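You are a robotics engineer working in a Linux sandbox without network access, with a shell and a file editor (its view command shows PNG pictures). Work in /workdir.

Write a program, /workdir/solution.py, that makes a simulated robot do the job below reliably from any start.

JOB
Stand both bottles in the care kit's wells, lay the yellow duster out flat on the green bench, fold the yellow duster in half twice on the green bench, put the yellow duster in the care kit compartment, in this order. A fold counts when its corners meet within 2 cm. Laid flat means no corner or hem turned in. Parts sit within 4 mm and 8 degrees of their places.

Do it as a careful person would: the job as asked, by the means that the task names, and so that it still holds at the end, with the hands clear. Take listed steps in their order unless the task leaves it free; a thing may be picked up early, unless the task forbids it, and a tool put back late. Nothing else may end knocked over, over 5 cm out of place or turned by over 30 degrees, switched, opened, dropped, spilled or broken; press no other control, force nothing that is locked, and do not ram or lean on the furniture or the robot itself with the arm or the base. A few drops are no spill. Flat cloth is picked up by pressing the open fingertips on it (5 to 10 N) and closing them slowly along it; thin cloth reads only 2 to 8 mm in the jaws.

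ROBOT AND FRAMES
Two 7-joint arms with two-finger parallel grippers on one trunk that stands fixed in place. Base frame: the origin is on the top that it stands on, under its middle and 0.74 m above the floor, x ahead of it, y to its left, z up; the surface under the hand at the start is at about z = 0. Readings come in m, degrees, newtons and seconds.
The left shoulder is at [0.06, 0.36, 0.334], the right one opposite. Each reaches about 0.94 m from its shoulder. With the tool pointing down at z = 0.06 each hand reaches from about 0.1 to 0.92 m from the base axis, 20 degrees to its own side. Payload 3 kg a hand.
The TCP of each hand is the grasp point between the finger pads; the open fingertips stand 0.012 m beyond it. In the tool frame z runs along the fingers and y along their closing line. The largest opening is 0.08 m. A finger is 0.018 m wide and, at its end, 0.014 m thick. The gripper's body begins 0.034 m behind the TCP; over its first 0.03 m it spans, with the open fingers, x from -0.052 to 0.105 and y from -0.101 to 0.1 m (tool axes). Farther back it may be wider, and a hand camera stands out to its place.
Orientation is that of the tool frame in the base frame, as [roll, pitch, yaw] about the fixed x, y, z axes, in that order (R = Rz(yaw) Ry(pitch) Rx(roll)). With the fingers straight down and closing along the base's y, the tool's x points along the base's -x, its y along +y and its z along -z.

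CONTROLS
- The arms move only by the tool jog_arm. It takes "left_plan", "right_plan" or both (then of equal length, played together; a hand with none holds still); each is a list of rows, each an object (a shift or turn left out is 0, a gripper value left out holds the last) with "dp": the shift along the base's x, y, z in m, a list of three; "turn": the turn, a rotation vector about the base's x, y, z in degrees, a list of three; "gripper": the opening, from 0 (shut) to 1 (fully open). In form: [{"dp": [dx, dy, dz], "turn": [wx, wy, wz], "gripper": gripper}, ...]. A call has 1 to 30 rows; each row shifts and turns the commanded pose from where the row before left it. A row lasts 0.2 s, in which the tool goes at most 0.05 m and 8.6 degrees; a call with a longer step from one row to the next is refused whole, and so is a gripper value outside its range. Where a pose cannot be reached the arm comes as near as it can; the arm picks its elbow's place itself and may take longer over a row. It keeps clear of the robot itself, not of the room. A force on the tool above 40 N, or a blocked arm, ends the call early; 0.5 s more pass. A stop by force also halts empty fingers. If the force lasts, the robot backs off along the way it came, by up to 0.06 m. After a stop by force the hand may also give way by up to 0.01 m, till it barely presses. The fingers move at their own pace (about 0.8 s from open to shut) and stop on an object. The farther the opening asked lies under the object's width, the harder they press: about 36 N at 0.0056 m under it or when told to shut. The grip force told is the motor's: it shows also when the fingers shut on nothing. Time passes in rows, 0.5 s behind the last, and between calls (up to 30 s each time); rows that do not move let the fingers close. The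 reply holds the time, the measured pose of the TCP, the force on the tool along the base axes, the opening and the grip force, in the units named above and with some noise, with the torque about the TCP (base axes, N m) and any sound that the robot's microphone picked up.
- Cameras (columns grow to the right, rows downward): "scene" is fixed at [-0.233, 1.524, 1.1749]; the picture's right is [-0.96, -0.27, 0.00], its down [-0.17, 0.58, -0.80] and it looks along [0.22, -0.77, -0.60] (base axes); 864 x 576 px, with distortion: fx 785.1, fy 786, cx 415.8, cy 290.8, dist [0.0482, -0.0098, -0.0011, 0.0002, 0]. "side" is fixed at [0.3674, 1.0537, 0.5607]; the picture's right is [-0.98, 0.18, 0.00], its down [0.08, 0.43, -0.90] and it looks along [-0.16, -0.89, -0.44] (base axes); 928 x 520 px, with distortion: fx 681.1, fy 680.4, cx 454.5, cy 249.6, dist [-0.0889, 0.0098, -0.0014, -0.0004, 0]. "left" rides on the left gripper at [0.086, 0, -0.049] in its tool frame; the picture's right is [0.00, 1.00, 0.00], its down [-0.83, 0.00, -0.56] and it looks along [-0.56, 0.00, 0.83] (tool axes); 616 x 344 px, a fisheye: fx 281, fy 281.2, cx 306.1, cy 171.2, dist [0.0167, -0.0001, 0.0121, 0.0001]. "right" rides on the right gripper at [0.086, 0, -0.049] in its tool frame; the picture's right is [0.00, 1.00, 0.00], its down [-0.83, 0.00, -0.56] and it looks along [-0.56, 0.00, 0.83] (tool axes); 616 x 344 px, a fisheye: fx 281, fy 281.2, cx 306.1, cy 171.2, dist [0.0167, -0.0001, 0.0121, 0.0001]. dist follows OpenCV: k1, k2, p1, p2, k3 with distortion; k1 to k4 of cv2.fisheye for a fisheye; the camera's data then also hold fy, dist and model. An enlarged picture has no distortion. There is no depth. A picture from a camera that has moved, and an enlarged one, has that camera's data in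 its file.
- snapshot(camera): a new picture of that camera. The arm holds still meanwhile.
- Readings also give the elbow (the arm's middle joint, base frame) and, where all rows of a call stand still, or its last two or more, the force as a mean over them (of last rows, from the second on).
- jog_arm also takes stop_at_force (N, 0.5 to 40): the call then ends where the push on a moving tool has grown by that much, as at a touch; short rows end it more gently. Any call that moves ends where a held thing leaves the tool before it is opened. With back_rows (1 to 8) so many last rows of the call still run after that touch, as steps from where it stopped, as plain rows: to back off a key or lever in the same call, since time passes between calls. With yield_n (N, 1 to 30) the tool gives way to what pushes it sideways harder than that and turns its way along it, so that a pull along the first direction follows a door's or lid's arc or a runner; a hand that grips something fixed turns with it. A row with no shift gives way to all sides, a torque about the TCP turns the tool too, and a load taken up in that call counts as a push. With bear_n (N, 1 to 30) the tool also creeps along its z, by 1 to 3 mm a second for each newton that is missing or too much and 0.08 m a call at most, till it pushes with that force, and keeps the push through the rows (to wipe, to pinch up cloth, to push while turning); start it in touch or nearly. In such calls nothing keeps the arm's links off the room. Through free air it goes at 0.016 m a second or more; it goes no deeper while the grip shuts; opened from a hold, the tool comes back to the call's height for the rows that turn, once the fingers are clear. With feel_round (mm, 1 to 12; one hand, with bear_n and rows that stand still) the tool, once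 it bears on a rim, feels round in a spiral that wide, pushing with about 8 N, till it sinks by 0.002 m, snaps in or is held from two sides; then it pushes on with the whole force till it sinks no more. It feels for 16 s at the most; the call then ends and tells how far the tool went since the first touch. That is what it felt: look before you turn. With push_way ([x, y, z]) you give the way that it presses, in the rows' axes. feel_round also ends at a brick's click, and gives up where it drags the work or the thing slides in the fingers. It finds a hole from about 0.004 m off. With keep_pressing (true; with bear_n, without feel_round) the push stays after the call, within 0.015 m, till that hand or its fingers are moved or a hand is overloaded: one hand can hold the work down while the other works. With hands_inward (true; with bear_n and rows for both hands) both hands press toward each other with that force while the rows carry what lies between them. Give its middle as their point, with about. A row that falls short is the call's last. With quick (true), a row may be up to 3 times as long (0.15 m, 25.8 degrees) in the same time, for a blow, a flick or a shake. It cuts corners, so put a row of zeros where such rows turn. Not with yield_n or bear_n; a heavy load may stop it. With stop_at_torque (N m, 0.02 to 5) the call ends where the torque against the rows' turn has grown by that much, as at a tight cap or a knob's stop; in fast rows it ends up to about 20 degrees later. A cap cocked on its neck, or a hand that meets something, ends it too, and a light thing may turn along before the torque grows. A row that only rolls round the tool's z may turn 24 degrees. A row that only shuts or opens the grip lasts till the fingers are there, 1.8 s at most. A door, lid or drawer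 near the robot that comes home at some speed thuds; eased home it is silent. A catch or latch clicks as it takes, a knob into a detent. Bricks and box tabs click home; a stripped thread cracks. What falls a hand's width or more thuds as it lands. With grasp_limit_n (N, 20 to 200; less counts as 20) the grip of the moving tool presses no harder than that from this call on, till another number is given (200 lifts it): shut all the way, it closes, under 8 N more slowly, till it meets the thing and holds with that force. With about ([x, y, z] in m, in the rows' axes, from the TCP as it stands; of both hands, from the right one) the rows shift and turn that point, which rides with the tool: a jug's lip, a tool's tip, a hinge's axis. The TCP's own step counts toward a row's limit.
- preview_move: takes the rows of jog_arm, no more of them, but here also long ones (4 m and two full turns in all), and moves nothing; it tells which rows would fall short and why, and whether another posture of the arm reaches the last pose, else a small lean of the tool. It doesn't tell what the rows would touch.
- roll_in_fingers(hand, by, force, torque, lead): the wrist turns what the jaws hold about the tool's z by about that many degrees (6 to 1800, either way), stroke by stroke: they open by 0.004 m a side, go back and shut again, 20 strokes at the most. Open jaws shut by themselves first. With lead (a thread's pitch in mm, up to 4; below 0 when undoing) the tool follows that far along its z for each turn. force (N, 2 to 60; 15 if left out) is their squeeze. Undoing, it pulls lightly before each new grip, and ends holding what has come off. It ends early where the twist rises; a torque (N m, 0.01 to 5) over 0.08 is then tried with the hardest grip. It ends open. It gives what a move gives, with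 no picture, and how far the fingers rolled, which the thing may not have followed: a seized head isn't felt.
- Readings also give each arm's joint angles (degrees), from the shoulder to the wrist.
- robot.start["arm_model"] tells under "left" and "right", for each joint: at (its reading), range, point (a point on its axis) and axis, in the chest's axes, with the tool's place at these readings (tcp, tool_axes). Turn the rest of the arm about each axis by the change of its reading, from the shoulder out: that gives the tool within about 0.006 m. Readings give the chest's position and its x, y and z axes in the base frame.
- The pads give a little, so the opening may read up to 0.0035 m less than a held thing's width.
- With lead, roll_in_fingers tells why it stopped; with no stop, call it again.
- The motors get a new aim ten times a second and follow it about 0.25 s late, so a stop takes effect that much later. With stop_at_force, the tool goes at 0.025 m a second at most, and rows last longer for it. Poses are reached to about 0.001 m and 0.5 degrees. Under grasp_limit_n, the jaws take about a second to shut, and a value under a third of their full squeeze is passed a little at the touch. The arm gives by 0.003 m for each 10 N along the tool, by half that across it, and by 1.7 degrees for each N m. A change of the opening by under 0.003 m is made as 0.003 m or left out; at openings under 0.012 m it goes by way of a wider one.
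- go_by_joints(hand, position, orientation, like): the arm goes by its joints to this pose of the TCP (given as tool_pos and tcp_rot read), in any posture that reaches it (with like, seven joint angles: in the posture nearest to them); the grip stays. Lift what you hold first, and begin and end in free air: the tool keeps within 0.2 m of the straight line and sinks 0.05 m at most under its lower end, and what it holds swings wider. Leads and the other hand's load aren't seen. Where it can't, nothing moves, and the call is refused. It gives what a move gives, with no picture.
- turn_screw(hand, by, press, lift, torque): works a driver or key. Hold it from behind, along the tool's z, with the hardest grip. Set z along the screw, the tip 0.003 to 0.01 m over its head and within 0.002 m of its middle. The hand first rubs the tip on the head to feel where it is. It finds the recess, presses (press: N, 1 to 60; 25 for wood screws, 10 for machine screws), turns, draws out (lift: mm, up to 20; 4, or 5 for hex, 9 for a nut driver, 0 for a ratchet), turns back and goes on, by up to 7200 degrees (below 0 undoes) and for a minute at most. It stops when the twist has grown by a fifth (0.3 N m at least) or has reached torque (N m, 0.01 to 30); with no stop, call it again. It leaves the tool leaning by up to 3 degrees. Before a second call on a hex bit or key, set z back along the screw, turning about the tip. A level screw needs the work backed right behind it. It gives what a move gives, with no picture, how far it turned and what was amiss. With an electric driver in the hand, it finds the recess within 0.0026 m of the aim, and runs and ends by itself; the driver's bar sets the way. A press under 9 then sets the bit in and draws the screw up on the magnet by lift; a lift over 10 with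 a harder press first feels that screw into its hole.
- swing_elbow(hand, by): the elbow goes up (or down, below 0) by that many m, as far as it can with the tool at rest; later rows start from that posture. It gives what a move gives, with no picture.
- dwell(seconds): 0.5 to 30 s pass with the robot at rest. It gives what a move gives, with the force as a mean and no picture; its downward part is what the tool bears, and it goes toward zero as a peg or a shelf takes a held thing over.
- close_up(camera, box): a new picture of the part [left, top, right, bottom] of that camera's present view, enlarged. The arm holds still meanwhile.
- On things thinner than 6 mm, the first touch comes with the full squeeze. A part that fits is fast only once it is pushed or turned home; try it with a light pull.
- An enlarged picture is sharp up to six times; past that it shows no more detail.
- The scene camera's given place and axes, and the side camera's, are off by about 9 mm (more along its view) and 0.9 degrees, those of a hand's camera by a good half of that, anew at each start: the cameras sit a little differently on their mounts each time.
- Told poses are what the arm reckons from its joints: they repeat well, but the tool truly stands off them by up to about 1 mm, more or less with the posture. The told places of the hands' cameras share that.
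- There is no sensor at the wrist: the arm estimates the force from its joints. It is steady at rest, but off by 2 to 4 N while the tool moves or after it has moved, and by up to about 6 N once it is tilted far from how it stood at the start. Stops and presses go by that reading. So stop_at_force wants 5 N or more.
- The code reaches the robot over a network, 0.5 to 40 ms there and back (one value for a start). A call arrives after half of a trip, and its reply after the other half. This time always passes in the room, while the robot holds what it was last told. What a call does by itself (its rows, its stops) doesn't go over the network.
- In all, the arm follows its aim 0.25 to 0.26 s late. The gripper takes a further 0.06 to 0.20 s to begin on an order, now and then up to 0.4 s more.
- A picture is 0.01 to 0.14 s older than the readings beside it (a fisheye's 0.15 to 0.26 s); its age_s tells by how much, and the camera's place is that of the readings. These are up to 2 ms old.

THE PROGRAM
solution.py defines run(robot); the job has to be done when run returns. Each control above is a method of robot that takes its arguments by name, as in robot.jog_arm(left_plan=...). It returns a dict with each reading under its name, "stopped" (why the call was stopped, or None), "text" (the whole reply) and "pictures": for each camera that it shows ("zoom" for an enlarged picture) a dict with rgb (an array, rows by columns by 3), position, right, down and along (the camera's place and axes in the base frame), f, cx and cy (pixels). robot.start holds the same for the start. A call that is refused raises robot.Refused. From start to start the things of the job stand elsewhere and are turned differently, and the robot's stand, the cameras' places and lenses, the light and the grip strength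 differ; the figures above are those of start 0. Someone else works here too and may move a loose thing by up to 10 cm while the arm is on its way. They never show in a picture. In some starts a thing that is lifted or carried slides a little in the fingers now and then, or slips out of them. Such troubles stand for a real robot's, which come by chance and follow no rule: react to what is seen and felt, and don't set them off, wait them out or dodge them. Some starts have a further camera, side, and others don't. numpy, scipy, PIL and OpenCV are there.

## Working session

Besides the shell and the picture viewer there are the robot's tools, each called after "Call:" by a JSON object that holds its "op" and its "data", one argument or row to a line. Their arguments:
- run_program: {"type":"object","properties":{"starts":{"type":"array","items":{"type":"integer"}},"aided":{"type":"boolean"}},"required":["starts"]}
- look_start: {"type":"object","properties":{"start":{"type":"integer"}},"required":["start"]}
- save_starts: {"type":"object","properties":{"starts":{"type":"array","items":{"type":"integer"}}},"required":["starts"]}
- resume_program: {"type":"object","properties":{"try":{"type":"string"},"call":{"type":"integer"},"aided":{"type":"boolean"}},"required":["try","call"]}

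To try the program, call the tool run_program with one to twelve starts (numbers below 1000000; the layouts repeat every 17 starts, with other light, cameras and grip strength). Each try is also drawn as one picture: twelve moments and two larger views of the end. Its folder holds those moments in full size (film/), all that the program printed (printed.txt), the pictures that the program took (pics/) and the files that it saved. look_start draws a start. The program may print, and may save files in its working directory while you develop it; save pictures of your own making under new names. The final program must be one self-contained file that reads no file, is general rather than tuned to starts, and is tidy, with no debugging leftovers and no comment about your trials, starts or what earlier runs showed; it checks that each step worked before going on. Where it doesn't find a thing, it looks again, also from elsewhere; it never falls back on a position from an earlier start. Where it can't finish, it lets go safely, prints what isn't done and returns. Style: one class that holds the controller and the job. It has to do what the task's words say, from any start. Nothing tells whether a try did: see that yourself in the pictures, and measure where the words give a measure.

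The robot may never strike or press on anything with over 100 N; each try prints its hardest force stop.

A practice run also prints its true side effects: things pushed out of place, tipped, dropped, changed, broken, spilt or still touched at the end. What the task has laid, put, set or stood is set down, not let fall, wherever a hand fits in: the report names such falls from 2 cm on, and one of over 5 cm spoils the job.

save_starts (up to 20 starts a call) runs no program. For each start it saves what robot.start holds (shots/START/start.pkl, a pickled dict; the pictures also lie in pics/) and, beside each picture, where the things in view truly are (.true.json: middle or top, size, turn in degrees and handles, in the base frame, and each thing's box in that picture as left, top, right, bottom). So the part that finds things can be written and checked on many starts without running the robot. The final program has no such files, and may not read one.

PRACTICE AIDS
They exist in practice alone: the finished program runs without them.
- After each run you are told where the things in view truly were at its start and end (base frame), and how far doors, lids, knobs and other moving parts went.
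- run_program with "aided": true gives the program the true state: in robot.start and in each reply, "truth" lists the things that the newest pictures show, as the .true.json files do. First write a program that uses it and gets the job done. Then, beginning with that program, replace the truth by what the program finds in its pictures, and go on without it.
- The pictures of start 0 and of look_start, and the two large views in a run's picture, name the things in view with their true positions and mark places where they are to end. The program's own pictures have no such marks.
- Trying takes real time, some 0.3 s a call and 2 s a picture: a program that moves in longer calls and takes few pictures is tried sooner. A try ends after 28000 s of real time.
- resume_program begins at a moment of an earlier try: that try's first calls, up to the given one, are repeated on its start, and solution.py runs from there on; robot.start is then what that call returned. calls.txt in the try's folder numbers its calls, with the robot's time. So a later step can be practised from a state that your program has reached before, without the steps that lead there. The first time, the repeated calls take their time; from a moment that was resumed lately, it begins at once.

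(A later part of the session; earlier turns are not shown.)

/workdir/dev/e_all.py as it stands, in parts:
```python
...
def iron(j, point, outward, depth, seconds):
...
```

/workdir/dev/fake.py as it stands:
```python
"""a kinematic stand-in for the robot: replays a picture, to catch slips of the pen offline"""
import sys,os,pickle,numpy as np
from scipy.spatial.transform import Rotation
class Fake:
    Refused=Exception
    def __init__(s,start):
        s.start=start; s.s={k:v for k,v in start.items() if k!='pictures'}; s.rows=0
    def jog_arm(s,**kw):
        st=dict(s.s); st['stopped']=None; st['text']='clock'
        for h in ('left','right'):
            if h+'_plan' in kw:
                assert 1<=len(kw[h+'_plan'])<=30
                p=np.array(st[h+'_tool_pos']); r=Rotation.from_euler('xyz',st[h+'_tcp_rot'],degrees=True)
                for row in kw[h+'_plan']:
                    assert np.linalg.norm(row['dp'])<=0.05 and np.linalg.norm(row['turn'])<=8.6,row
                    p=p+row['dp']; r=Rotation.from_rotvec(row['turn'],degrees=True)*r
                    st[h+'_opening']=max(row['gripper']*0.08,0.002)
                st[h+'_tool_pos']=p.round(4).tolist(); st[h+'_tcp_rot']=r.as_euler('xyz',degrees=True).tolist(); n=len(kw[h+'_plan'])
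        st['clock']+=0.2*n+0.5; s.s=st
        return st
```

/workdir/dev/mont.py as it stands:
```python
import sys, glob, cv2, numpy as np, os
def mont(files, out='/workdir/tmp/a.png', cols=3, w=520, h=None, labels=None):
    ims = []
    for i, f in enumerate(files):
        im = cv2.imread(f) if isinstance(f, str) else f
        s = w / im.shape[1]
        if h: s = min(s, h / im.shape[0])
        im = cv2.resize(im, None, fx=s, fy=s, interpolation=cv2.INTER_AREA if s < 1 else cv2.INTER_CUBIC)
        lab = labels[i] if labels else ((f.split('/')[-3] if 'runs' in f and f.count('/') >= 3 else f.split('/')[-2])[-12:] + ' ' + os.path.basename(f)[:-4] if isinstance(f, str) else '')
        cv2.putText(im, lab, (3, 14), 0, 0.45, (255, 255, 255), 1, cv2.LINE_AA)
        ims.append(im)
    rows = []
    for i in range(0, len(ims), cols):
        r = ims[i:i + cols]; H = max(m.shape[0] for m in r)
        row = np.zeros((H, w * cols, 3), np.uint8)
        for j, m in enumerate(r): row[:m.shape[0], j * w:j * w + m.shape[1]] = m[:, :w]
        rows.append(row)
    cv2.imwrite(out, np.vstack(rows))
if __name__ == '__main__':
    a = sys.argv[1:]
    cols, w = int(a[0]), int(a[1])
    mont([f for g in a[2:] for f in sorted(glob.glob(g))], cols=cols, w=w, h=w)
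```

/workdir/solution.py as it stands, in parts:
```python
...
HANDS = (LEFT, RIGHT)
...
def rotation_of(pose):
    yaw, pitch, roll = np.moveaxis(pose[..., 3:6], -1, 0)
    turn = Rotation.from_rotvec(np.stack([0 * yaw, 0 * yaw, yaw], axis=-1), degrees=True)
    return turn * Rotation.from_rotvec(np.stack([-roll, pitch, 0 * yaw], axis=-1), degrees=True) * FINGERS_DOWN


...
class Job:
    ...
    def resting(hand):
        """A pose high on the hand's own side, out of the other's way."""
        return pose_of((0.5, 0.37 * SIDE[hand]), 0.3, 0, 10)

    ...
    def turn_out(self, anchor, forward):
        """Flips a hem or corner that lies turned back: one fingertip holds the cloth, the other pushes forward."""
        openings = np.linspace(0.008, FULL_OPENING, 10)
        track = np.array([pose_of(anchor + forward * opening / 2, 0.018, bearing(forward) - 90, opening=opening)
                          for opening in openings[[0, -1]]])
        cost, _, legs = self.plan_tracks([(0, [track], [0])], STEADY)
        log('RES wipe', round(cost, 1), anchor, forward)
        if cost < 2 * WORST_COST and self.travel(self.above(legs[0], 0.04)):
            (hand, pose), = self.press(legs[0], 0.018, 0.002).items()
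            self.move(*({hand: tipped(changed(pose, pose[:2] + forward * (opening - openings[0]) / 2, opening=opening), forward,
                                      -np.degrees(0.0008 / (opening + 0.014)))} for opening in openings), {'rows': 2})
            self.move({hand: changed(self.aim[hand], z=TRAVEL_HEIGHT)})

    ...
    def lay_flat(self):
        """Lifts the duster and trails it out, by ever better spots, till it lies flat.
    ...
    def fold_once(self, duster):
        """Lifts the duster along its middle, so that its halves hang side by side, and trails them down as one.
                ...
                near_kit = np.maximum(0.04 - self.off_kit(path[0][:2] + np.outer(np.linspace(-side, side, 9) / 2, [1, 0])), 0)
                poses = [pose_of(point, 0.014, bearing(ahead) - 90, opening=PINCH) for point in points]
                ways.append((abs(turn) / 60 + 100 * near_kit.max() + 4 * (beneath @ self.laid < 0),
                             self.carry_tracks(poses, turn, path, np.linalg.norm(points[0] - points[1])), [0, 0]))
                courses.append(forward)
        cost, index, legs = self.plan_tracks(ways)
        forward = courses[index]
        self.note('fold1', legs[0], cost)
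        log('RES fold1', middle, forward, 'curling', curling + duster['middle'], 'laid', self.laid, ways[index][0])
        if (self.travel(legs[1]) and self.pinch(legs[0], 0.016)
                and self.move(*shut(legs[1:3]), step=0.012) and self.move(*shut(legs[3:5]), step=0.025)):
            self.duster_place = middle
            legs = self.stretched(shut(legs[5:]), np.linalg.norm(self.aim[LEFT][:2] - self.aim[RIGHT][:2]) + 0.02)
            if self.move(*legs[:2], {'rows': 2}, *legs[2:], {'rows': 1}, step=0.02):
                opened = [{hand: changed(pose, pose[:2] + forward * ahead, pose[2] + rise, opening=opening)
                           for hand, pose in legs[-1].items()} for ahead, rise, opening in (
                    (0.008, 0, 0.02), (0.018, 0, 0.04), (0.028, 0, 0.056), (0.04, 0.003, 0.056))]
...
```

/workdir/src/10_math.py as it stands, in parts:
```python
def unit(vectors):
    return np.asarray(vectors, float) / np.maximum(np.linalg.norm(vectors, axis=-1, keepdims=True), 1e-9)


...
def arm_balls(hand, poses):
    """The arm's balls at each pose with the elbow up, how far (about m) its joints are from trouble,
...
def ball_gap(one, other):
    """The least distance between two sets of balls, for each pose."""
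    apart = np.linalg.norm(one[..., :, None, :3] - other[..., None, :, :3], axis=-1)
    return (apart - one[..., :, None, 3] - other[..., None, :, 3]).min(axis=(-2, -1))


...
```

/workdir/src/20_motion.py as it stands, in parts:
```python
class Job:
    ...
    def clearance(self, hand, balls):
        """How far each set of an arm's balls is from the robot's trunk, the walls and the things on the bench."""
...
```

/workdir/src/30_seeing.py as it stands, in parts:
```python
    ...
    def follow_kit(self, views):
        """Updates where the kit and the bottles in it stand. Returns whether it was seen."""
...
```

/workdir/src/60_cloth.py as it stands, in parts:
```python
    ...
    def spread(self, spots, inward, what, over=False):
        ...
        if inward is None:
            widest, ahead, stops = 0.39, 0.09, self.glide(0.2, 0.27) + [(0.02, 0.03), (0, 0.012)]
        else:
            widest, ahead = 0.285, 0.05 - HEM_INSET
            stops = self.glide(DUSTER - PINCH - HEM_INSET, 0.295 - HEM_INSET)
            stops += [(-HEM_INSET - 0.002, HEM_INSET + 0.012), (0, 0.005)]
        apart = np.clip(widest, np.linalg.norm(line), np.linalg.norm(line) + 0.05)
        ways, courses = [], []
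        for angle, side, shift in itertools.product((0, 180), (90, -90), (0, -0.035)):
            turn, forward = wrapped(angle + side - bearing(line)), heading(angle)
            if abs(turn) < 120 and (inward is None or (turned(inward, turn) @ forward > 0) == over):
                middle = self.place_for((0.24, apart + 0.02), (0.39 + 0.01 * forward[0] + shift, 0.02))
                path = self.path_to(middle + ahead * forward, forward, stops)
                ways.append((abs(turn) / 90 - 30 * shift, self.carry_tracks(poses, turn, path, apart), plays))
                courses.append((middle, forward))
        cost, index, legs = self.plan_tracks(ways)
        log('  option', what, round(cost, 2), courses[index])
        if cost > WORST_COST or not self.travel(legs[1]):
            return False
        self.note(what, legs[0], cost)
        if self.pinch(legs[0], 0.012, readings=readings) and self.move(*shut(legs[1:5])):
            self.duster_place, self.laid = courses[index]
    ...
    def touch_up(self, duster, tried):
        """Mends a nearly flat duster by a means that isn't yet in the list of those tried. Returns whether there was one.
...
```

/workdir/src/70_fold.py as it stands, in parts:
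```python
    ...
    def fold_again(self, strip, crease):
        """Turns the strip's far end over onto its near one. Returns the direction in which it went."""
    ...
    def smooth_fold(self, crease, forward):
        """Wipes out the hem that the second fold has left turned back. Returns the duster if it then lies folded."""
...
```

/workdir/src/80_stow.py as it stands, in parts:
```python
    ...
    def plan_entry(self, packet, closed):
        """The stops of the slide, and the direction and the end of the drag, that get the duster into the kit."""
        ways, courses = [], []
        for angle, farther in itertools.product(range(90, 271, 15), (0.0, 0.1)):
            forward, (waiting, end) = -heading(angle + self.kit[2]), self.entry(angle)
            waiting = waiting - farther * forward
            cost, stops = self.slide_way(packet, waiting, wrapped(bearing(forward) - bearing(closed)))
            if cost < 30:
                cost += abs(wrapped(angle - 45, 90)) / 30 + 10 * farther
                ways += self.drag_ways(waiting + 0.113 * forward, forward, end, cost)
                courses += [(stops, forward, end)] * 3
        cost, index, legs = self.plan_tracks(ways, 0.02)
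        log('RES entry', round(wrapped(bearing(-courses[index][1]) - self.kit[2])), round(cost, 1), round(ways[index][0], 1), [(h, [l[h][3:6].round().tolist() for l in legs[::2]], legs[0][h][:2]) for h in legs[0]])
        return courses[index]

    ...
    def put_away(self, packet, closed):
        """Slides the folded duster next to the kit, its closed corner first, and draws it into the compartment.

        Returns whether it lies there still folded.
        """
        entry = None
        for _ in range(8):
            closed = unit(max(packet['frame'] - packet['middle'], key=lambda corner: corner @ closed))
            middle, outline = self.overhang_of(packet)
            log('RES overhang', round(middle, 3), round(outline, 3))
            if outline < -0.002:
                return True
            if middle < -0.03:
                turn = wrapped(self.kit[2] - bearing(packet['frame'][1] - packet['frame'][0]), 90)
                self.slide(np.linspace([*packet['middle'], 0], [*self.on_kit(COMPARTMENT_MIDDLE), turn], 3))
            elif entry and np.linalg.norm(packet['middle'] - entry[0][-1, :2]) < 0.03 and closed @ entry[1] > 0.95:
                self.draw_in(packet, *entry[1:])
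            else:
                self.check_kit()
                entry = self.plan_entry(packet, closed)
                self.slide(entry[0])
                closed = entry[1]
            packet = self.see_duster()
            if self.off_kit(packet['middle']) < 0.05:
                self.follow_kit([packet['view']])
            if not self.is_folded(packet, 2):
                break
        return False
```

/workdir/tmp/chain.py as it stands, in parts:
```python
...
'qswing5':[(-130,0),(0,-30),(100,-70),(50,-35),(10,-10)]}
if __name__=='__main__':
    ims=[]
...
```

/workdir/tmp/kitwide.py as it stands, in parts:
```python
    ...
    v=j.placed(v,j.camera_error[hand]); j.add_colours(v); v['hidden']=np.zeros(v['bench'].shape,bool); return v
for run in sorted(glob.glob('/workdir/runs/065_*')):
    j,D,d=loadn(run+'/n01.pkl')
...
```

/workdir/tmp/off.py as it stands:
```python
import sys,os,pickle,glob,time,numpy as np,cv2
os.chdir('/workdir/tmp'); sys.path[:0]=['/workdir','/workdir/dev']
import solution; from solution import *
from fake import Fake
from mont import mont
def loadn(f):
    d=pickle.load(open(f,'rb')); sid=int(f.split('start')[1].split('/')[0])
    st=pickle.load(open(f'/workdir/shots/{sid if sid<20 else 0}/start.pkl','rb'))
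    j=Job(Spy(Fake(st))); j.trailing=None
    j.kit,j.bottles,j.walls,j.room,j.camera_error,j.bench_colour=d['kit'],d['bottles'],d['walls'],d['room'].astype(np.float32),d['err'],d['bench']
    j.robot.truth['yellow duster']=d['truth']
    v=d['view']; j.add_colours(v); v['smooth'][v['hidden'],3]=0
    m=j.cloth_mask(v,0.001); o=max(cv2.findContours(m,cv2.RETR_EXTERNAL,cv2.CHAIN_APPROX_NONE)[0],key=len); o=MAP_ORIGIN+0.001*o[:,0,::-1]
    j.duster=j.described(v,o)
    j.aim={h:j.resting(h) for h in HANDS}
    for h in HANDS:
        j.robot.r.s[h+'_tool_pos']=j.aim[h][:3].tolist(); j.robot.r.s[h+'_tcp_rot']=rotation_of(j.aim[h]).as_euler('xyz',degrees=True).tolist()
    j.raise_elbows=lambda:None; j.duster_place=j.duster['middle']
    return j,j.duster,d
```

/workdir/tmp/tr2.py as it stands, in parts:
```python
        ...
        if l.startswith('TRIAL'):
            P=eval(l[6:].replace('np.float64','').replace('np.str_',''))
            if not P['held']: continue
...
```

```bash
cd /workdir && cat > tmp/dry.py <<'EOF'
from off import *
import solution, traceback
class Stop(Exception): pass
lines=[]
solution.log=lambda *a: lines.append(' '.join(str(x) for x in a))
def stub(j,D):
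    def travel(goals):
        for h in HANDS:
            j.aim[h]=goals.get(h,j.resting(h)); j.robot.r.s[h+'_tool_pos']=j.aim[h][:3].tolist(); j.robot.r.s[h+'_tcp_rot']=rotation_of(j.aim[h]).as_euler('xyz',degrees=True).tolist()
        return True
    j.travel=travel; j.reachable=lambda legs:True; n=[0]
    def see():
        n[0]+=1
        if n[0]>1: raise Stop
        return D
    j.see_duster=see; j.note=lambda what,poses=None,cost=0: lines.append(f'NOTE {what} {cost:.1f}')
if __name__=='__main__':
  for f in [f for g in sys.argv[1:] for f in sorted(glob.glob('/workdir/runs/'+g+'.pkl'))]:
    j,D,d=loadn(f); stub(j,D); lines.clear(); t=time.time()
    try:
        j.laid=np.array([1.,0]); j.fold_once(j.lay_flat())
    except Stop: pass
    except Exception: traceback.print_exc()
    print(f[14:-4],round(D['area'],2),' | '.join(l for l in lines if l.startswith(('NOTE','  merits','RES wipe','RES fold1','  option')))[:260].replace('np.float32','').replace('np.float64',''),round(time.time()-t,1))
EOF
cd tmp; (python3 dry.py '065_start1/n*' '065_start15/n*' > d1.txt 2>&1 &  python3 dry.py '065_start0/n0*' '065_start0/n1[012]' '065_start2/n*' '065_start5/n1[0-4]' > d2.txt 2>&1; wait); cat d1.txt d2.txt
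```

```text
065_start1/n01 0.19   merits 0 [] [-1.1 -0.6 -1.9 -1.8 -3.4 -1.4 -0.9 -1.3] | NOTE hang 3.1 0.2
065_start1/n02 0.36   merits 0 [((0.8), 'corners'), ((0.6), 'corners'), ((0.3), 'hem')] [-0.7 -1.9 -0.8  0.5 -0.1 -0.7  1.1] |   option corners 3.8 (array([0.4 , 0.02]), array([1., 0.])) | NOTE corners 3.8 0.5
065_start1/n03 0.4   merits 0 [] [-2.6 -0.5 -0.9 -2.9 -0.8] | NOTE hang 1.8 0.2
065_start1/n04 0.38   merits 0 [((1.3), 'corners')] [-0.  -0.3 -1.1 -0.1 -1.1] |   option corners 5.91 (array([0.4 , 0.02]), array([1., 0.])) | NOTE corners 5.9 0.5
065_start1/n05 0.47   merits 0 [((2.5), 'corners'), ((1.1), 'corners')] [ 0.6 -0.4 -1.1 -0.3 -1.6 -1.1  0.4 -1.4] |   option corners 73.85 (array([0.345, 0.02 ]), array([-1.,  0.])) |   option corners 5.23 (array([0.4 , 0.02]), array([1., 0.])) | NOTE corners  0.6
065_start1/n06 0.39   merits 0 [((2.6), 'corners'), ((2.6), 'corners'), ((1.6), 'corners')] [ 0.6 -1.6 -0.2 -0.7  0.3] |   option corners 106.2 (array([0.345, 0.02 ]), array([-1.,  0.])) |   option corners 106.19 (array([0.345, 0.02 ]), array([-1.,   1.2
065_start1/n07 0.31   merits 0 [] [ 0.  -0.5 -2.3 -1.2 -0.2 -1.8] | NOTE hang 1.0 0.2
065_start1/n08 0.23   merits 0 [] [-0.6 -2.9 -0.5 -0.1] | NOTE hang 1.1 0.2
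065_start1/n09 0.35   merits 0 [((1.8), 'hem'), ((0.1), 'hem')] [-1.1 -0.5  1.5] |   option hem 3.86 (array([0.4 , 0.02]), array([1., 0.])) | NOTE hem 3.9 0.9
065_start1/n10 0.35   merits 0 [((2.1), 'hem')] [ 1.7 -2.3  0.1  0.4] |   option hem 53.59 (array([0.345, 0.02 ]), array([-1.,  0.])) | NOTE hang 1.2 0.6
065_start1/n11 0.36   merits 0 [] [-0.8 -1.5  0.5 -0.1 -0.1] | NOTE hang 2.2 0.2
065_start1/n12 0.36   merits 0 [] [-0.7  0.4 -0.6] | NOTE hang 1.6 0.2
065_start1/n13 0.37   merits 0 [((2.0), 'hem')] [-0.7 -0.5 -1.6  1.4  0.5] |   option hem 4.24 (array([0.4 , 0.02]), array([1., 0.])) | NOTE hem 4.2 1.1
065_start1/n14 0.36   merits 0 [((1.4), 'hem')] [-1.1 -1.6 -1.3 -0.6  1.2  0.7] |   option hem 3.55 (array([0.4 , 0.02]), array([1., 0.])) | NOTE hem 3.6 1.1
065_start1/n15 0.36   merits 0 [((1.8), 'hem')] [-1.5 -0.9 -0.6  1.3  0.2] |   option hem 3.86 (array([0.4 , 0.02]), array([1., 0.])) | NOTE hem 3.9 1.0
065_start1/n16 0.48   merits 0 [((-0.2), 'hem')] [-1.1 -0.1 -0.2 -0.7] |   option hem 30.6 (array([0.345, 0.02 ]), array([-1.,  0.])) | NOTE hang 1.2 0.7
065_start1/n17 0.28   merits 0 [] [-1.5 -1.5 -1.3 -0.1 -1.6] | NOTE hang 2.1 0.2
065_start1/n18 0.45   merits 0 [((1.5), 'hem'), ((1.1), 'hem'), ((1.2), 'corners')] [ 0.7 -2.4 -0.6] |   option hem 42.08 (array([0.345, 0.02 ]), array([-1.,  0.])) |   option hem 58.84 (array([0.345, 0.02 ]), array([-1.,  0.])) |   option corners 55 1.4
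065_start1/n19 0.3   merits 0 [((0.2), 'hem')] [-0.1 -0.5 -1.9 -2. ] |   option hem 47.85 (array([0.345, 0.02 ]), array([-1.,  0.])) | NOTE hang 1.9 0.8
065_start15/n01 0.21   merits 0 [] [ -0.7  -1.   -1.5  -1.1  -1.4 -11.3  -1.   -0.2] | NOTE hang 1.8 0.2
065_start15/n02 0.46   merits 0 [] [-2.  -0.9  1.6 -0.4] | NOTE hang 2.1 0.2
065_start15/n03 0.44   merits 0 [] [-1.3 -0.7  0.2 -1. ] | NOTE hang 2.3 0.2
065_start15/n04 0.36   merits 0 [] [-1.6 -0.2 -1.3 -0.8] | NOTE hang 1.2 0.2
065_start15/n05 0.31   merits 0 [] [-0.8 -1.7 -1.3 -1.5] | NOTE hang 2.2 0.2
065_start15/n06 0.25   merits 0 [((0.4), 'hem')] [-0.8 -1.7 -0.9  0.1  0.1] |   option hem 7.76 (array([0.345, 0.18 ]), array([-1.,  0.])) | NOTE hem 7.8 0.6
065_start15/n07 0.35   merits 0 [] [-0.7 -1.   1.8 -0.5] | NOTE hang 2.2 0.2
065_start15/n08 0.57   merits 0 [((1.8), 'corners'), ((1.4), 'hem'), ((0.0), 'hem')] [-1.3 -0.5 -0.1 -2.7 -1.   1.1] |   option corners 7.94 (array([0.345, 0.18 ]), array([-1.,  0.])) | NOTE corners 7.9 0.3
065_start15/n09 0.57   merits 0 [((1.2), 'hem'), ((1.2), 'hem'), ((0.0), 'hem')] [ 0.5 -3.6 -3.7 -0.9 -1. ] |   option hem 7.34 (array([0.345, 0.18 ]), array([-1.,  0.])) | NOTE hem 7.3 0.4
065_start15/n10 0.99   option tug 7.43 [0.291 0.309 0.291 0.309] [2.279 0.785 2.413 3.268] 0.05277837200253491 | NOTE tug 7.4 0.1
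065_start15/n11 1.04   option tug 23.63 [0.306 0.307 0.306 0.307] [1.254 1.563 0.669 0.583] 0.035 | NOTE tug 23.6 0.1
065_start15/n12 1.06   option tug 11.11 [0.307 0.314 0.307 0.314] [0.898 1.255 0.548 0.591] 0.041707385756183796 | NOTE tug 11.1 0.1
065_start15/n13 0.87   option tug 40.76 [0.245 0.313 0.245 0.313] [6.944 1.382 0.515 9.233] 0.10230833288498967 | NOTE tug 40.8 0.2
065_start15/n14 0.88   option tug 96.79 [0.255 0.308 0.255 0.308] [7.965 1.155 0.872 2.383] 0.08793330036834948 |   merits 0 [((3.5), 'corners'), ((3.5), 'corners'), ((2.4), 'corners'), ((1.3), 'frame')] [0.3 1.3 1.7 1.5] |   option corners  1.2
065_start15/n15 0.96   option tug 27.53 [0.276 0.312 0.276 0.312] [3.661 4.253 0.533 0.608] 0.07165433770600091 | NOTE tug 27.5 0.2
065_start15/n16 0.41   merits 0 [((1.7), 'hem')] [-0.8  1.6] |   option hem 7.82 (array([0.345, 0.18 ]), array([-1.,  0.])) | NOTE hem 7.8 0.6
065_start15/n17 0.42   merits 0 [((2.0), 'hem'), ((1.9), 'hem'), ((0.7), 'hem')] [-3.3  0.8  1.6] |   option hem 10.6 (array([0.345, 0.18 ]), array([-1.,  0.])) | NOTE hem 10.6 0.5
065_start15/n18 0.67   merits 0 [((2.1), 'hem'), ((0.3), 'hem'), ((0.0), 'hem')] [-3.4 -0.2 -1.2 -2.3 -0.6 -0.5  1.6] |   option hem 11.3 (array([0.345, 0.18 ]), array([-1.,  0.])) | NOTE hem 11.3 0.5
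065_start15/n19 0.64   merits 0 [((1.2), 'hem'), ((-0.1), 'hem')] [-3.6 -2.3 -0.8 -0.7  1.1] |   option hem 15.01 (array([0.345, 0.18 ]), array([-1.,  0.])) |   option hem 123.25 (array([0.4 , 0.18]), array([1., 0.])) | NOTE hang 4.3 1.3
065_start15/n20 0.55   merits 0 [((2.2), 'corners'), ((1.8), 'hem'), ((1.9), 'hem'), ((1.0), 'hem')] [-0.6 -2.3  0.6  1.5] |   option corners 13.82 (array([0.345, 0.18 ]), array([-1.,  0.])) | NOTE corners 13.8 0.4
065_start15/n21 0.54   merits 0 [((1.0), 'hem'), ((-0.1), 'hem')] [-0.4 -0.6 -1.8 -2.6 -0.2 -0.5  1.3] |   option hem 12.31 (array([0.345, 0.18 ]), array([-1.,  0.])) | NOTE hem 12.3 0.5
065_start15/n22 0.41   merits 0 [((2.0), 'hem')] [-0.2 -2.9 -0.8 -0.9  1.7 -0.9] |   option hem 88.66 (array([0.4 , 0.18]), array([1., 0.])) | NOTE hang 2.3 0.7
065_start15/n23 0.47   merits 0 [] [-1.6 -2.3 -0.8 -0.8 -0.8 -0.3 -0.9] | NOTE hang 2.1 0.2
065_start15/n24 0.38   merits 0 [((1.2), 'corners')] [-1.3 -1.3  0.4 -0.7] |   option corners 82.42 (array([0.4 , 0.18]), array([1., 0.])) | NOTE hang 2.0 0.4
065_start0/n01 0.15   merits 0 [] [ -0.3  -0.5  -3.2  -1.1  -0.3 -11.   -0.8] | NOTE hang 4.0 0.2
065_start0/n02 0.35   merits 0 [] [-0.8 -1.4  0.1 -0.4 -0.6 -0.5] | NOTE hang 1.0 0.2
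065_start0/n03 0.49   merits 0 [((2.9), 'hem'), ((2.3), 'hem'), ((0.0), 'hem')] [-0.5  1.8  0.9 -1.2 -0.4] |   option hem 5.54 (array([0.4 , 0.02]), array([1., 0.])) | NOTE hem 5.5 0.5
065_start0/n04 0.69 NOTE wipe 0.0 | RES wipe 0.8 [0.436 0.117] [0.771 0.637] 0.0
065_start0/n05 0.73   merits 0 [((1.2), 'hem'), ((0.8), 'frame'), ((1.0), 'frame'), ((0.8), 'hem')] [ 0.7 -0.5 -1.3 -0.3  1.6] |   option hem 7.08 (array([0.345, 0.02 ]), array([-1.,  0.])) | NOTE hem 7.1 1.6
065_start0/n06 0.98   option tug 5.54 [0.288 0.306 0.288 0.306] [2.616 0.9   0.472 1.703] 0.052723180780899076 | NOTE tug 5.5 0.2
065_start0/n07 1.05   option tug 7.96 [0.305 0.308 0.305 0.308] [0.698 0.509 0.499 0.479] 0.03828762270995803 | NOTE tug 8.0 0.2
065_start0/n08 1.08 NOTE wipe 0.0 | RES wipe 0.7 [0.429 0.139] [0.684 0.729] 0.0
065_start0/n09 0.87 NOTE wipe 0.0 | RES wipe 1.2 [0.248 0.093] [-0.775  0.632] 0.0
065_start0/n10 1.02 NOTE wipe 0.0 | RES wipe 0.8 [0.316 0.13 ] [-0.748  0.664] 0.0
065_start0/n11 0.88 NOTE wipe 0.0 | RES wipe 1.1 [ 0.295 -0.094] [-0.507 -0.862] 0.0
065_start0/n12 1.07 NOTE fold1 6.6 | RES fold1 [0.4  0.03] [-0. -1.] curling [[ 0.161  0.161]
 [ 0.494 -0.12 ]] laid [1. 0.] 0.0841336836090799 0.7
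065_start2/n01 0.18   merits 0 [] [-1.3 -2.  -0.3 -1.4 -4.  -3.7 -2.2] | NOTE hang 2.1 0.2
065_start2/n02 0.51   merits 0 [((0.0), 'hem')] [-0.4 -0.5 -0.5 -0. ] |   option hem 6.47 (array([0.345, 0.02 ]), array([-1.,  0.])) | NOTE hem 6.5 0.7
065_start2/n03 0.62   merits 0 [((0.7), 'hem'), ((0.0), 'hem'), ((-0.0), 'hem')] [-0.1 -0.2  0.3] |   option hem 4.76 (array([0.4 , 0.02]), array([1., 0.])) | NOTE hem 4.8 1.0
065_start2/n04 0.91 NOTE wipe 0.0 | RES wipe 0.6 [0.421 0.082] [0.757 0.654] 0.0
065_start2/n05 1.1 NOTE wipe 0.0 | RES wipe 0.7 [0.521 0.139] [0.7   0.714] 0.0
065_start2/n06 0.88 NOTE wipe 0.0 | RES wipe 0.7 [0.455 0.123] [0.611 0.792] 0.0
065_start2/n07 0.87 NOTE wipe 0.0 | RES wipe 0.2 [ 0.497 -0.069] [ 0.712 -0.702] 0.0
065_start2/n08 1.08 NOTE wipe 0.0 | RES wipe 0.7 [0.51  0.126] [0.695 0.719] 0.0
065_start2/n09 0.97 NOTE wipe 0.0 | RES wipe 0.7 [0.503 0.136] [0.667 0.745] 0.0
065_start2/n10 0.88 NOTE wipe 0.0 | RES wipe 0.8 [0.288 0.129] [-0.611  0.792] 0.0
065_start2/n11 0.55   merits 0 [] [-0.7 -1.1 -0.3  1.6 -0.1 -0.7] | NOTE hang 1.2 0.2
065_start2/n12 0.33   merits 0 [] [-2.1 -1.3 -0.7 -1.  -0.5 -1.5] | NOTE hang 1.8 0.2
065_start2/n13 0.45   merits 0 [((2.5), 'hem'), ((1.9), 'hem')] [ 1.6 -1.9 -1.8 -2.2] |   option hem 5.93 (array([0.345, 0.02 ]), array([-1.,  0.])) | NOTE hem 5.9 0.5
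065_start2/n14 0.88   merits 0 [((2.8), 'corners'), ((2.8), 'corners'), ((1.1), 'frame'), ((0.8), 'frame')] [ 1.3  0.9 -0.5 -0.2 -0.5 -1.2] |   option corners 11.86 (array([0.4 , 0.02]), array([1., 0.])) | NOTE corners 11.9 0.8
065_start2/n15 0.88 NOTE wipe 0.0 | RES wipe 0.7 [0.288 0.12 ] [-0.624  0.781] 0.0
065_start2/n16 0.92 NOTE wipe 0.0 | RES wipe 1.3 [0.244 0.119] [-0.742  0.671] 0.0
065_start2/n17 1.03 NOTE wipe 0.0 | RES wipe 1.2 [0.286 0.146] [-0.7    0.715] 0.0
065_start2/n18 1.07 NOTE wipe 0.0 | RES wipe 2.2 [0.327 0.165] [-0.635  0.772] 0.0
065_start2/n19 0.88   option tug 2.82 [0.262 0.308 0.262 0.308] [ 1.086  2.896 17.286  9.948] 0.0807884725329602 | NOTE tug 2.8 0.1
065_start2/n20 1.04 NOTE wipe 0.0 | RES wipe 1.3 [0.28  0.148] [-0.691  0.723] 0.0
065_start5/n10 0.95   option tug 21.84 [0.278 0.292 0.278 0.292] [6.157 3.046 1.091 3.401] 0.05690998050316845 | NOTE tug 21.8 0.2
065_start5/n11 0.99   option tug 8.94 [0.293 0.292 0.293 0.292] [22.196  2.164  0.976 19.343] 0.04326214063938169 | NOTE tug 8.9 0.1
065_start5/n12 1.01   option tug 21.09 [0.293 0.295 0.293 0.295] [7.894 1.881 0.952 6.91 ] 0.0422917261731858 | NOTE tug 21.1 0.2
065_start5/n13 0.95 NOTE wipe 0.0 | RES wipe 0.7 [ 0.284 -0.118] [-0.567 -0.824] 0.0
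065_start5/n14 1.12 NOTE fold1 5.4 | RES fold1 [0.4  0.03] [-0. -1.] curling [[ 0.25   0.178]
 [ 0.572 -0.137]] laid [1. 0.] 0.008162666156209752 0.8
```

```bash
cd /workdir && cat > tmp/why.py <<'EOF'
from dry import *
for f in sys.argv[1:]:
    j,D,d=loadn('/workdir/runs/'+f+'.pkl'); stub(j,D)
    print(f,'walls',j.walls,'kit',j.kit)
    pt=j.plan_tracks
    def plan(ways,stiffness=0.005):
        r=pt(ways,stiffness)
        if r[0]>14:
            print(' cost',round(r[0],1))
            for leg in r[2]:
                print('   ',' | '.join(f"{h[0]} {p[:6].round(2)} slack {arm_balls(h,p)[1][0]:.3f} clear {j.clearance(h,arm_balls(h,p)[0])[0]:.3f}" for h,p in leg.items()), 'gap %.3f'%ball_gap(*(arm_balls(h,leg.get(h,j.resting(h)))[0] for h in HANDS))[0])
            raise Stop
        return r
    j.plan_tracks=plan
    try: j.lay_flat()
    except Stop: pass
EOF
cd tmp; python3 why.py 065_start1/n18 065_start1/n06 065_start1/n10 065_start15/n22 065_start15/n13 065_start5/n10
```

```text
065_start1/n18 walls (np.float64(0.682), np.float64(-0.63)) kit [ 0.456 -0.476  3.083]
 cost 42.1
    r [ 0.33  0.01  0.01 39.94 10.    0.  ] slack 0.026 clear 0.049 | l [  0.48   0.21   0.01 -71.19  10.     0.  ] slack 0.017 clear 0.049 gap 0.069
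    r [ 0.33  0.01  0.1  39.94  0.    0.  ] slack 0.020 clear 0.136 | l [  0.48   0.21   0.1  -71.19   0.     0.  ] slack 0.018 clear 0.082 gap 0.098
    r [ 0.41 -0.03  0.21 52.57  0.    0.  ] slack 0.057 clear 0.151 | l [  0.52   0.19   0.21 -58.56   0.     0.  ] slack 0.057 clear 0.040 gap 0.098
    r [ 0.5  -0.07  0.31 65.2   0.    0.  ] slack 0.087 clear 0.057 | l [  0.56   0.17   0.31 -45.93   0.     0.  ] slack 0.087 clear 0.015 gap 0.098
    r [  0.59  -0.1    0.31  78.22 -30.    18.  ] slack 0.007 clear -0.007 | l [  0.59   0.14   0.31 -32.91 -20.     0.  ] slack 0.035 clear 0.012 gap 0.140
    r [  0.59  -0.12   0.27  78.22 -30.    18.  ] slack 0.002 clear -0.007 | l [  0.59   0.16   0.27 -32.91 -20.     0.  ] slack 0.025 clear 0.012 gap 0.176
    r [ 0.5  -0.12  0.23 78.22  0.    0.  ] slack 0.062 clear 0.052 | l [  0.5    0.16   0.23 -32.91   0.     0.  ] slack 0.060 clear 0.083 gap 0.133
    r [ 0.4  -0.12  0.12 78.22  0.    0.  ] slack 0.021 clear 0.107 | l [  0.4    0.16   0.12 -32.91   0.     0.  ] slack 0.019 clear 0.116 gap 0.133
    r [ 0.29 -0.12  0.04 78.22 20.    0.  ] slack 0.034 clear 0.068 | l [  0.29   0.16   0.04 -32.91  20.     0.  ] slack 0.032 clear 0.068 gap 0.062
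    r [ 0.31 -0.12  0.02 78.22 20.    0.  ] slack 0.030 clear 0.049 | l [  0.31   0.16   0.02 -32.91  20.     0.  ] slack 0.028 clear 0.049 gap 0.062
065_start1/n06 walls (np.float64(0.682), np.float64(-0.63)) kit [ 0.456 -0.476  3.083]
 cost 106.2
    r [  0.44  -0.13   0.01 101.76  10.     0.  ] slack 0.009 clear 0.049 | l [  0.39   0.15   0.01 -83.38  20.     0.  ] slack 0.032 clear 0.046 gap 0.062
    r [  0.44  -0.13   0.1  101.76  10.     0.  ] slack 0.031 clear 0.065 | l [  0.39   0.15   0.1  -83.38  10.     0.  ] slack 0.031 clear 0.124 gap 0.105
    r [ 0.49 -0.13  0.21 98.93 10.    0.  ] slack 0.068 clear 0.067 | l [  0.46   0.16   0.21 -86.21  10.     0.  ] slack 0.070 clear 0.093 gap 0.105
    r [ 0.54 -0.13  0.31 96.1  10.    0.  ] slack 0.098 clear 0.015 | l [  0.52   0.16   0.31 -89.04  10.     0.  ] slack 0.098 clear 0.028 gap 0.105
    r [ 0.59 -0.13  0.31 93.18 20.   18.  ] slack 0.078 clear -0.014 | l [  0.59   0.17   0.31 -91.96  10.   -18.  ] slack 0.057 clear -0.015 gap 0.071
    r [ 0.59 -0.13  0.27 93.18 20.   18.  ] slack 0.071 clear -0.014 | l [  0.59   0.17   0.27 -91.96  10.   -18.  ] slack 0.048 clear -0.015 gap 0.071
    r [ 0.5  -0.13  0.23 93.18 10.    0.  ] slack 0.075 clear 0.052 | l [  0.5    0.17   0.23 -91.96  10.     0.  ] slack 0.072 clear 0.051 gap 0.105
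    r [ 0.4  -0.13  0.12 93.18 10.    0.  ] slack 0.039 clear 0.103 | l [  0.4    0.17   0.12 -91.96  10.     0.  ] slack 0.035 clear 0.127 gap 0.105
    r [ 0.29 -0.13  0.04 93.18 20.    0.  ] slack 0.029 clear 0.068 | l [  0.29   0.17   0.04 -91.96  10.    18.  ] slack 0.033 clear 0.046 gap 0.079
    r [ 0.31 -0.13  0.02 93.18 20.    0.  ] slack 0.026 clear 0.049 | l [  0.31   0.17   0.02 -91.96  20.     0.  ] slack 0.021 clear 0.049 gap 0.019
065_start1/n10 walls (np.float64(0.682), np.float64(-0.63)) kit [ 0.456 -0.476  3.083]
 cost 53.6
    l [  0.3    0.04   0.01 -42.22  10.     0.  ] slack 0.015 clear 0.049 | r [ 0.44 -0.11  0.01  5.83 10.    0.  ] slack 0.024 clear 0.049 gap 0.035
    l [  0.3    0.04   0.1  -42.22   0.     0.  ] slack 0.012 clear 0.127 | r [ 0.44 -0.11  0.1   5.83  0.    0.  ] slack 0.019 clear 0.096 gap 0.056
    l [  0.4    0.07   0.21 -56.54   0.     0.  ] slack 0.055 clear 0.166 | r [ 0.5  -0.11  0.21 -8.49  0.    0.  ] slack 0.059 clear 0.099 gap 0.056
    l [  0.49   0.1    0.31 -70.86   0.     0.  ] slack 0.086 clear 0.064 | r [  0.54  -0.1    0.31 -22.81   0.     0.  ] slack 0.089 clear 0.047 gap 0.056
    l [  0.59   0.12   0.31 -85.62 -30.   -18.  ] slack 0.020 clear -0.013 | r [  0.59  -0.08   0.31 -37.56 -10.   -18.  ] slack 0.034 clear 0.013 gap 0.103
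    l [  0.59   0.15   0.27 -85.62 -30.   -18.  ] slack 0.017 clear -0.013 | r [  0.59  -0.11   0.27 -37.56 -10.   -18.  ] slack 0.022 clear 0.013 gap 0.151
    l [  0.5    0.15   0.23 -85.62   0.     0.  ] slack 0.061 clear 0.051 | r [  0.5   -0.11   0.23 -37.56   0.     0.  ] slack 0.062 clear 0.078 gap 0.104
    l [  0.4    0.15   0.12 -85.62   0.     0.  ] slack 0.020 clear 0.124 | r [  0.4   -0.11   0.12 -37.56   0.     0.  ] slack 0.022 clear 0.125 gap 0.104
    l [  0.29   0.15   0.04 -85.62  20.     0.  ] slack 0.029 clear 0.068 | r [  0.29  -0.11   0.04 -37.56  20.     0.  ] slack 0.018 clear 0.068 gap 0.076
    l [  0.31   0.15   0.02 -85.62  20.     0.  ] slack 0.025 clear 0.049 | r [  0.31  -0.11   0.02 -37.56  20.     0.  ] slack 0.017 clear 0.049 gap 0.072
065_start15/n22 walls (np.float64(0.73), np.float64(-0.5800000000000001)) kit [  0.439  -0.187 -98.91 ]
 cost 88.7
    l [  0.34   0.37   0.01 -54.5   20.     0.  ] slack 0.016 clear 0.046 | r [  0.45   0.17   0.01 -18.21   0.     0.  ] slack 0.041 clear 0.050 gap 0.043
    l [  0.34   0.37   0.1  -54.5   20.    18.  ] slack 0.050 clear 0.105 | r [  0.45   0.17   0.1  -18.21   0.     0.  ] slack 0.056 clear 0.136 gap 0.050
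    l [  0.28   0.35   0.21 -64.07  32.    18.  ] slack 0.033 clear 0.063 | r [  0.36   0.13   0.21 -27.77  20.     0.  ] slack 0.078 clear 0.182 gap 0.042
    l [  0.22   0.33   0.31 -73.63  32.    18.  ] slack 0.034 clear 0.010 | r [  0.26   0.09   0.31 -37.33  20.     0.  ] slack 0.042 clear 0.115 gap 0.042
    l [  0.16   0.3    0.31 -83.48  45.    18.  ] slack 0.024 clear -0.023 | r [  0.16   0.06   0.31 -47.19  45.     0.  ] slack 0.066 clear 0.041 gap 0.031
    l [  0.16   0.32   0.27 -83.48  45.    18.  ] slack -0.013 clear -0.036 | r [  0.16   0.04   0.27 -47.19  32.     0.  ] slack 0.044 clear 0.038 gap 0.051
    l [  0.25   0.32   0.23 -83.48  45.    18.  ] slack 0.024 clear 0.032 | r [  0.25   0.04   0.23 -47.19  20.     0.  ] slack 0.041 clear 0.095 gap 0.033
    l [  0.34   0.32   0.12 -83.48  20.    18.  ] slack 0.047 clear 0.102 | r [  0.34   0.04   0.12 -47.19  10.     0.  ] slack 0.029 clear 0.105 gap 0.112
    l [  0.45   0.32   0.04 -83.48  20.     0.  ] slack 0.026 clear 0.068 | r [  0.45   0.04   0.04 -47.19   0.     0.  ] slack 0.021 clear 0.047 gap 0.090
    l [  0.44   0.32   0.02 -83.48  20.     0.  ] slack 0.021 clear 0.049 | r [  0.44   0.04   0.02 -47.19   0.     0.  ] slack 0.015 clear 0.030 gap 0.090
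065_start15/n13 walls (np.float64(0.73), np.float64(-0.5800000000000001)) kit [  0.439  -0.187 -98.91 ]
 cost 40.8
    l [ 0.26  0.31  0.01  8.95 45.    0.  ] slack 0.063 clear 0.017 | r [ 0.3   0.08  0.01  8.95 10.    0.  ] slack 0.026 clear 0.047 gap 0.026
    l [ 0.16  0.29  0.01  8.95 45.    0.  ] slack -0.019 clear 0.010 | r [ 0.2   0.06  0.01  8.95 10.    0.  ] slack 0.013 clear 0.037 gap 0.026
065_start5/n10 walls (np.float64(0.732), np.float64(-0.678)) kit [  0.27   -0.375 -98.33 ]
 cost 21.8
    l [   0.3     0.12    0.01 -175.11   20.      0.  ] slack 0.005 clear 0.046 | r [ 0.32 -0.07  0.01  4.89 32.    0.  ] slack 0.064 clear 0.033 gap 0.005
    l [   0.24    0.11    0.01 -175.11   20.      0.  ] slack 0.008 clear 0.046 | r [ 0.26 -0.08  0.01  4.89 32.    0.  ] slack 0.056 clear 0.033 gap 0.005
```

```bash
cd /workdir && python3 - <<'EOF'
def sub(path, old, new, count=1):
    t=open(path).read(); assert old in t, (path, old[:60]); open(path,'w').write(t.replace(old,new,count))
sub('src/60_cloth.py','''        for angle, side, shift in itertools.product((0, 180), (90, -90), (0, -0.035)):
''','''        for angle, side, shift in itertools.product((0, 25, -25, 180, 155, 205), (90, -90), (0.035, 0, -0.035, -0.07)):
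''')
sub('src/60_cloth.py','''            if abs(turn) < 120 and (inward''','''            if abs(turn) < 120 and abs(shift - 0.03 * forward[0]) < 0.07 and (inward''')
sub('src/60_cloth.py','ways.append((abs(turn) / 90 - 30 * shift,','ways.append((abs(turn) / 90 + 30 * abs(shift) + 6 * abs(forward[1]),')
EOF
dev/build.sh dev/e_all.py; cd tmp; (python3 dry.py '065_start1/n0[56]' '065_start1/n1[0689]' '065_start15/n1[49]' '065_start15/n2[24]' > d1.txt 2>&1 &  python3 dry.py '065_start2/n0[23]' '065_start2/n1[34]' '065_start3/n0[3-6]' '065_start9/n0*' > d2.txt 2>&1; wait); cat d1.txt d2.txt | sed 's/array//g' | cut -c1-330
```

```text
1894 solution.py
065_start1/n05 0.47   merits 0 [((2.5), 'corners'), ((1.1), 'corners')] [ 0.6 -0.4 -1.1 -0.3 -1.6 -1.1  0.4 -1.4] |   option corners 9.3 (([0.31, 0.02]), ([-1.,  0.])) | NOTE corners 9.3 0.9
065_start1/n06 0.39   merits 0 [((2.6), 'corners'), ((2.6), 'corners'), ((1.6), 'corners')] [ 0.6 -1.6 -0.2 -0.7  0.3] |   option corners 8.9 (([0.31, 0.02]), ([-1.,  0.])) | NOTE corners 8.9 0.9
065_start1/n10 0.35   merits 0 [((2.1), 'hem')] [ 1.7 -2.3  0.1  0.4] |   option hem 7.04 (([0.31, 0.02]), ([-1.,  0.])) | NOTE hem 7.0 2.0
065_start1/n16 0.48   merits 0 [((-0.2), 'hem')] [-1.1 -0.1 -0.2 -0.7] |   option hem 7.08 (([0.31, 0.02]), ([-1.,  0.])) | NOTE hem 7.1 2.1
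065_start1/n18 0.45   merits 0 [((1.5), 'hem'), ((1.1), 'hem'), ((1.2), 'corners')] [ 0.7 -2.4 -0.6] |   option hem 7.06 (([0.31, 0.02]), ([-1.,  0.])) | NOTE hem 7.1 1.9
065_start1/n19 0.3   merits 0 [((0.2), 'hem')] [-0.1 -0.5 -1.9 -2. ] |   option hem 8.74 (([0.31, 0.02]), ([-1.,  0.])) | NOTE hem 8.7 2.1
065_start15/n14 0.88   option tug 96.79 [0.255 0.308 0.255 0.308] [7.965 1.155 0.872 2.383] 0.08793330036834948 |   merits 0 [((3.5), 'corners'), ((3.5), 'corners'), ((2.4), 'corners'), ((1.3), 'frame')] [0.3 1.3 1.7 1.5] |   option corners  1.1
065_start15/n19 0.64   merits 0 [((1.2), 'hem'), ((-0.1), 'hem')] [-3.6 -2.3 -0.8 -0.7  1.1] |   option hem 15.01 (([0.345, 0.18 ]), ([-1.,  0.])) |   option hem 7.99 (([0.434, 0.18 ]), ([ 0.906, -0.423])) | NOTE hem 8.0 3.7
065_start15/n22 0.41   merits 0 [((2.0), 'hem')] [-0.2 -2.9 -0.8 -0.9  1.7 -0.9] |   option hem 9.21 (([0.399, 0.18 ]), ([0.906, 0.423])) | NOTE hem 9.2 1.9
065_start15/n24 0.38   merits 0 [((1.2), 'corners')] [-1.3 -1.3  0.4 -0.7] |   option corners 8.52 (([0.434, 0.18 ]), ([ 0.906, -0.423])) | NOTE corners 8.5 0.7
065_start2/n02 0.51   merits 0 [((0.0), 'hem')] [-0.4 -0.5 -0.5 -0. ] |   option hem 6.47 (([0.345, 0.02 ]), ([-1.,  0.])) | NOTE hem 6.5 2.1
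065_start2/n03 0.62   merits 0 [((0.7), 'hem'), ((0.0), 'hem'), ((-0.0), 'hem')] [-0.1 -0.2  0.3] |   option hem 4.76 (([0.4 , 0.02]), ([1., 0.])) | NOTE hem 4.8 2.2
065_start2/n13 0.45   merits 0 [((2.5), 'hem'), ((1.9), 'hem')] [ 1.6 -1.9 -1.8 -2.2] |   option hem 5.93 (([0.345, 0.02 ]), ([-1.,  0.])) | NOTE hem 5.9 1.6
065_start2/n14 0.88   merits 0 [((2.8), 'corners'), ((2.8), 'corners'), ((1.1), 'frame'), ((0.8), 'frame')] [ 1.3  0.9 -0.5 -0.2 -0.5 -1.2] |   option corners 9.62 (([0.311, 0.02 ]), ([-0.906, -0.423])) | NOTE corners 9.6 2.4
065_start3/n03 0.44   merits 0 [((0.4), 'hem')] [-2.4 -1.  -0.1  0.8] |   option hem 7.22 (([0.345, 0.02 ]), ([-1.,  0.])) | NOTE hem 7.2 3.1
065_start3/n04 0.41   merits 0 [((0.4), 'hem'), ((0.2), 'hem')] [-0.9  0.4  0.5] |   option hem 3.69 (([0.4 , 0.02]), ([1., 0.])) | NOTE hem 3.7 1.8
065_start3/n05 0.54   merits 0 [((2.2), 'corners'), ((0.6), 'hem'), ((0.1), 'hem')] [-0.6 -0.3 -1.9  0.1  1. ] |   option corners 6.47 (([0.345, 0.02 ]), ([-1.,  0.])) | NOTE corners 6.5 1.2
065_start3/n06 0.94 NOTE wipe 0.0 | RES wipe 0.2 [0.533 0.128] [0.754 0.657] 0.0
065_start9/n01 0.18   merits 0 [] [ -0.9  -1.7  -0.9  -1.   -2.3  -0.8 -10.   -1.6  -1.2  -2.2] | NOTE hang 3.9 0.2
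065_start9/n02 0.39   merits 0 [((1.1), 'hem'), ((1.1), 'corners')] [-0.3  0.   0.1 -0.6  0.8] |   option hem 6.95 (([0.345, 0.02 ]), ([-1.,  0.])) | NOTE hem 6.9 2.3
065_start9/n03 0.45   merits 0 [] [-0.4 -0.2 -0.   1.2 -1.1 -1.6 -0.1] | NOTE hang 0.3 0.2
065_start9/n04 0.37   merits 0 [((2.6), 'corners')] [-0.4 -0.1 -1.6  1.5 -1.9  0.4 -0.5 -1.3] |   option corners 5.39 (([0.4 , 0.02]), ([1., 0.])) | NOTE corners 5.4 1.6
065_start9/n05 0.83   option tug 6.56 [0.306 0.244 0.306 0.244] [ 3.617 10.933  6.845  0.833] 0.09720960066030732 | NOTE tug 6.6 0.1
065_start9/n06 1.04   option tug 51.32 [0.301 0.31  0.301 0.31 ] [0.682 1.837 3.02  0.93 ] 0.0447598322454352 |   merits 0 [((3.6), 'corners'), ((2.8), 'corners'), ((1.8), 'corners'), ((1.3), 'frame')] [1.6 0.6 0.8 1.2] |   option corners 7 1.3
065_start9/n07 0.89 NOTE wipe 0.0 | RES wipe 0.8 [0.289 0.133] [-0.625  0.78 ] 0.0
065_start9/n08 0.86 NOTE wipe 0.0 | RES wipe 0.8 [0.298 0.126] [-0.656  0.754] 0.0
065_start9/n09 1.07 NOTE wipe 0.0 | RES wipe 1.1 [ 0.227 -0.08 ] [-0.716 -0.699] 0.0
```

```bash
cd /workdir && cat > tmp/dry2.py <<'EOF'
from dry import *
def go(f,fn):
    j,D,d=loadn('/workdir/runs/'+f+'.pkl'); stub(j,D); lines.clear(); j.see_duster=lambda:D; j.count=0; j.look_at=lambda *a:D['view']; j.robot.r.dwell=lambda seconds:j.state
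    try: print(f,fn(j,D) is not None)
    except Exception: traceback.print_exc()
    print(' | '.join(l for l in lines if l.startswith(('NOTE','RES wipe','RES entry','RES over','   kit')))[:700])
go('065_start5/n15',lambda j,D:j.fold_again(D,np.array([0,1.])))
go('065_start5/n17',lambda j,D:j.smooth_fold(np.array([0,1.]),np.array([-1,0.])))
go('065_start5/n23',lambda j,D:j.follow_kit([D['view']]))
go('065_start5/n21',lambda j,D:j.follow_kit([D['view']]))
go('065_start0/n19',lambda j,D:j.follow_kit([D['view']]))
go('065_start5/n17',lambda j,D:j.put_away(D,np.array([1,1.])))
go('065_start0/n12',lambda j,D:iron(j,D['quad'][0],unit(D['quad'][0]-D['middle']),0.003,1))
go('065_start2/n05',lambda j,D:j.touch_up(D,[(1,1),(1,-1),(-1,1),(-1,-1)]))
EOF
cd tmp; python3 dry2.py 2>&1 | sed 's/array//g;s/np.float32//g'
```

```text
Traceback (most recent call last):
  File "/workdir/tmp/dry2.py", line 4, in go
    try: print(f,fn(j,D) is not None)
                 ~~^^^^^
  File "/workdir/tmp/dry2.py", line 12, in <lambda>
    go('065_start5/n17',lambda j,D:j.put_away(D,np.([1,1.])))
                                   ~~~~~~~~~~^^^^^^^^^^^^^^^^^^^^
  File "/workdir/solution.py", line 1698, in put_away
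    self.slide(entry[0])
    ~~~~~~~~~~^^^^^^^^^^
  File "/workdir/solution.py", line 1619, in slide
    legs = self.plan_stroke(stops)
  File "/workdir/solution.py", line 1614, in plan_stroke
    raise Trouble('the folded duster cannot be slid to the kit')
solution.Trouble: the folded duster cannot be slid to the kit
065_start5/n15 True
NOTE fold2 -1.6
065_start5/n17 False
NOTE F2 0.0 | RES wipe 1.0 [ 0.364 -0.017] [-1.  0.] | RES wipe 1.3 [0.366 0.075] [-1.  0.] | NOTE F2 0.0 | RES wipe 0.8 [0.296 0.001] [-0.713 -0.701] | NOTE F2 0.0 | RES wipe 1.0 [ 0.364 -0.017] [-1.  0.] | RES wipe 1.3 [0.366 0.075] [-1.  0.] | NOTE F2 0.0 | RES wipe 0.8 [0.296 0.001] [-0.713 -0.701] | NOTE F2 0.0 | RES wipe 1.0 [ 0.364 -0.017] [-1.  0.] | RES wipe 1.3 [0.366 0.075] [-1.  0.] | NOTE F2 0.0 | RES wipe 0.8 [0.296 0.001] [-0.713 -0.701] | NOTE F2 0.0
065_start5/n23 True
   kit score 0.06968932674494195 [  0.268  -0.376 -98.33 ] [(([  0.269,  -0.38 , -98.33 ]), (0.37001404)), (([  0.269,  -0.376, -98.03 ]), (0.4124507))]
065_start5/n21 True
   kit score 0.07317496911850381 [  0.268  -0.376 -98.33 ] [(([  0.269,  -0.38 , -98.33 ]), (0.37062454)), (([  0.269,  -0.375, -98.23 ]), (0.409213))]
065_start0/n19 True
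   kit score 0.09271655515140438 [ 0.336 -0.56  -0.975] [(([ 0.339, -0.568,  0.045]), (0.34472302))]
RES overhang 0.28 0.369 |    kit score 0.01571531276472472 [  0.268  -0.372 -98.33 ] [(([  0.262,  -0.374, -98.39 ]), (0.05668819)), (([  0.274,  -0.376, -98.35 ]), (0.068291895))] | RES entry 165 254.8 4.5 [('left', [[-113.0, 0.0, 0.0], [-68.0, -10.0, 0.0], [-68.0, -30.0, 18.0]], ([ 0.384, -0.098]))]
065_start0/n12 True

065_start2/n05 True
NOTE flip 7.4
```

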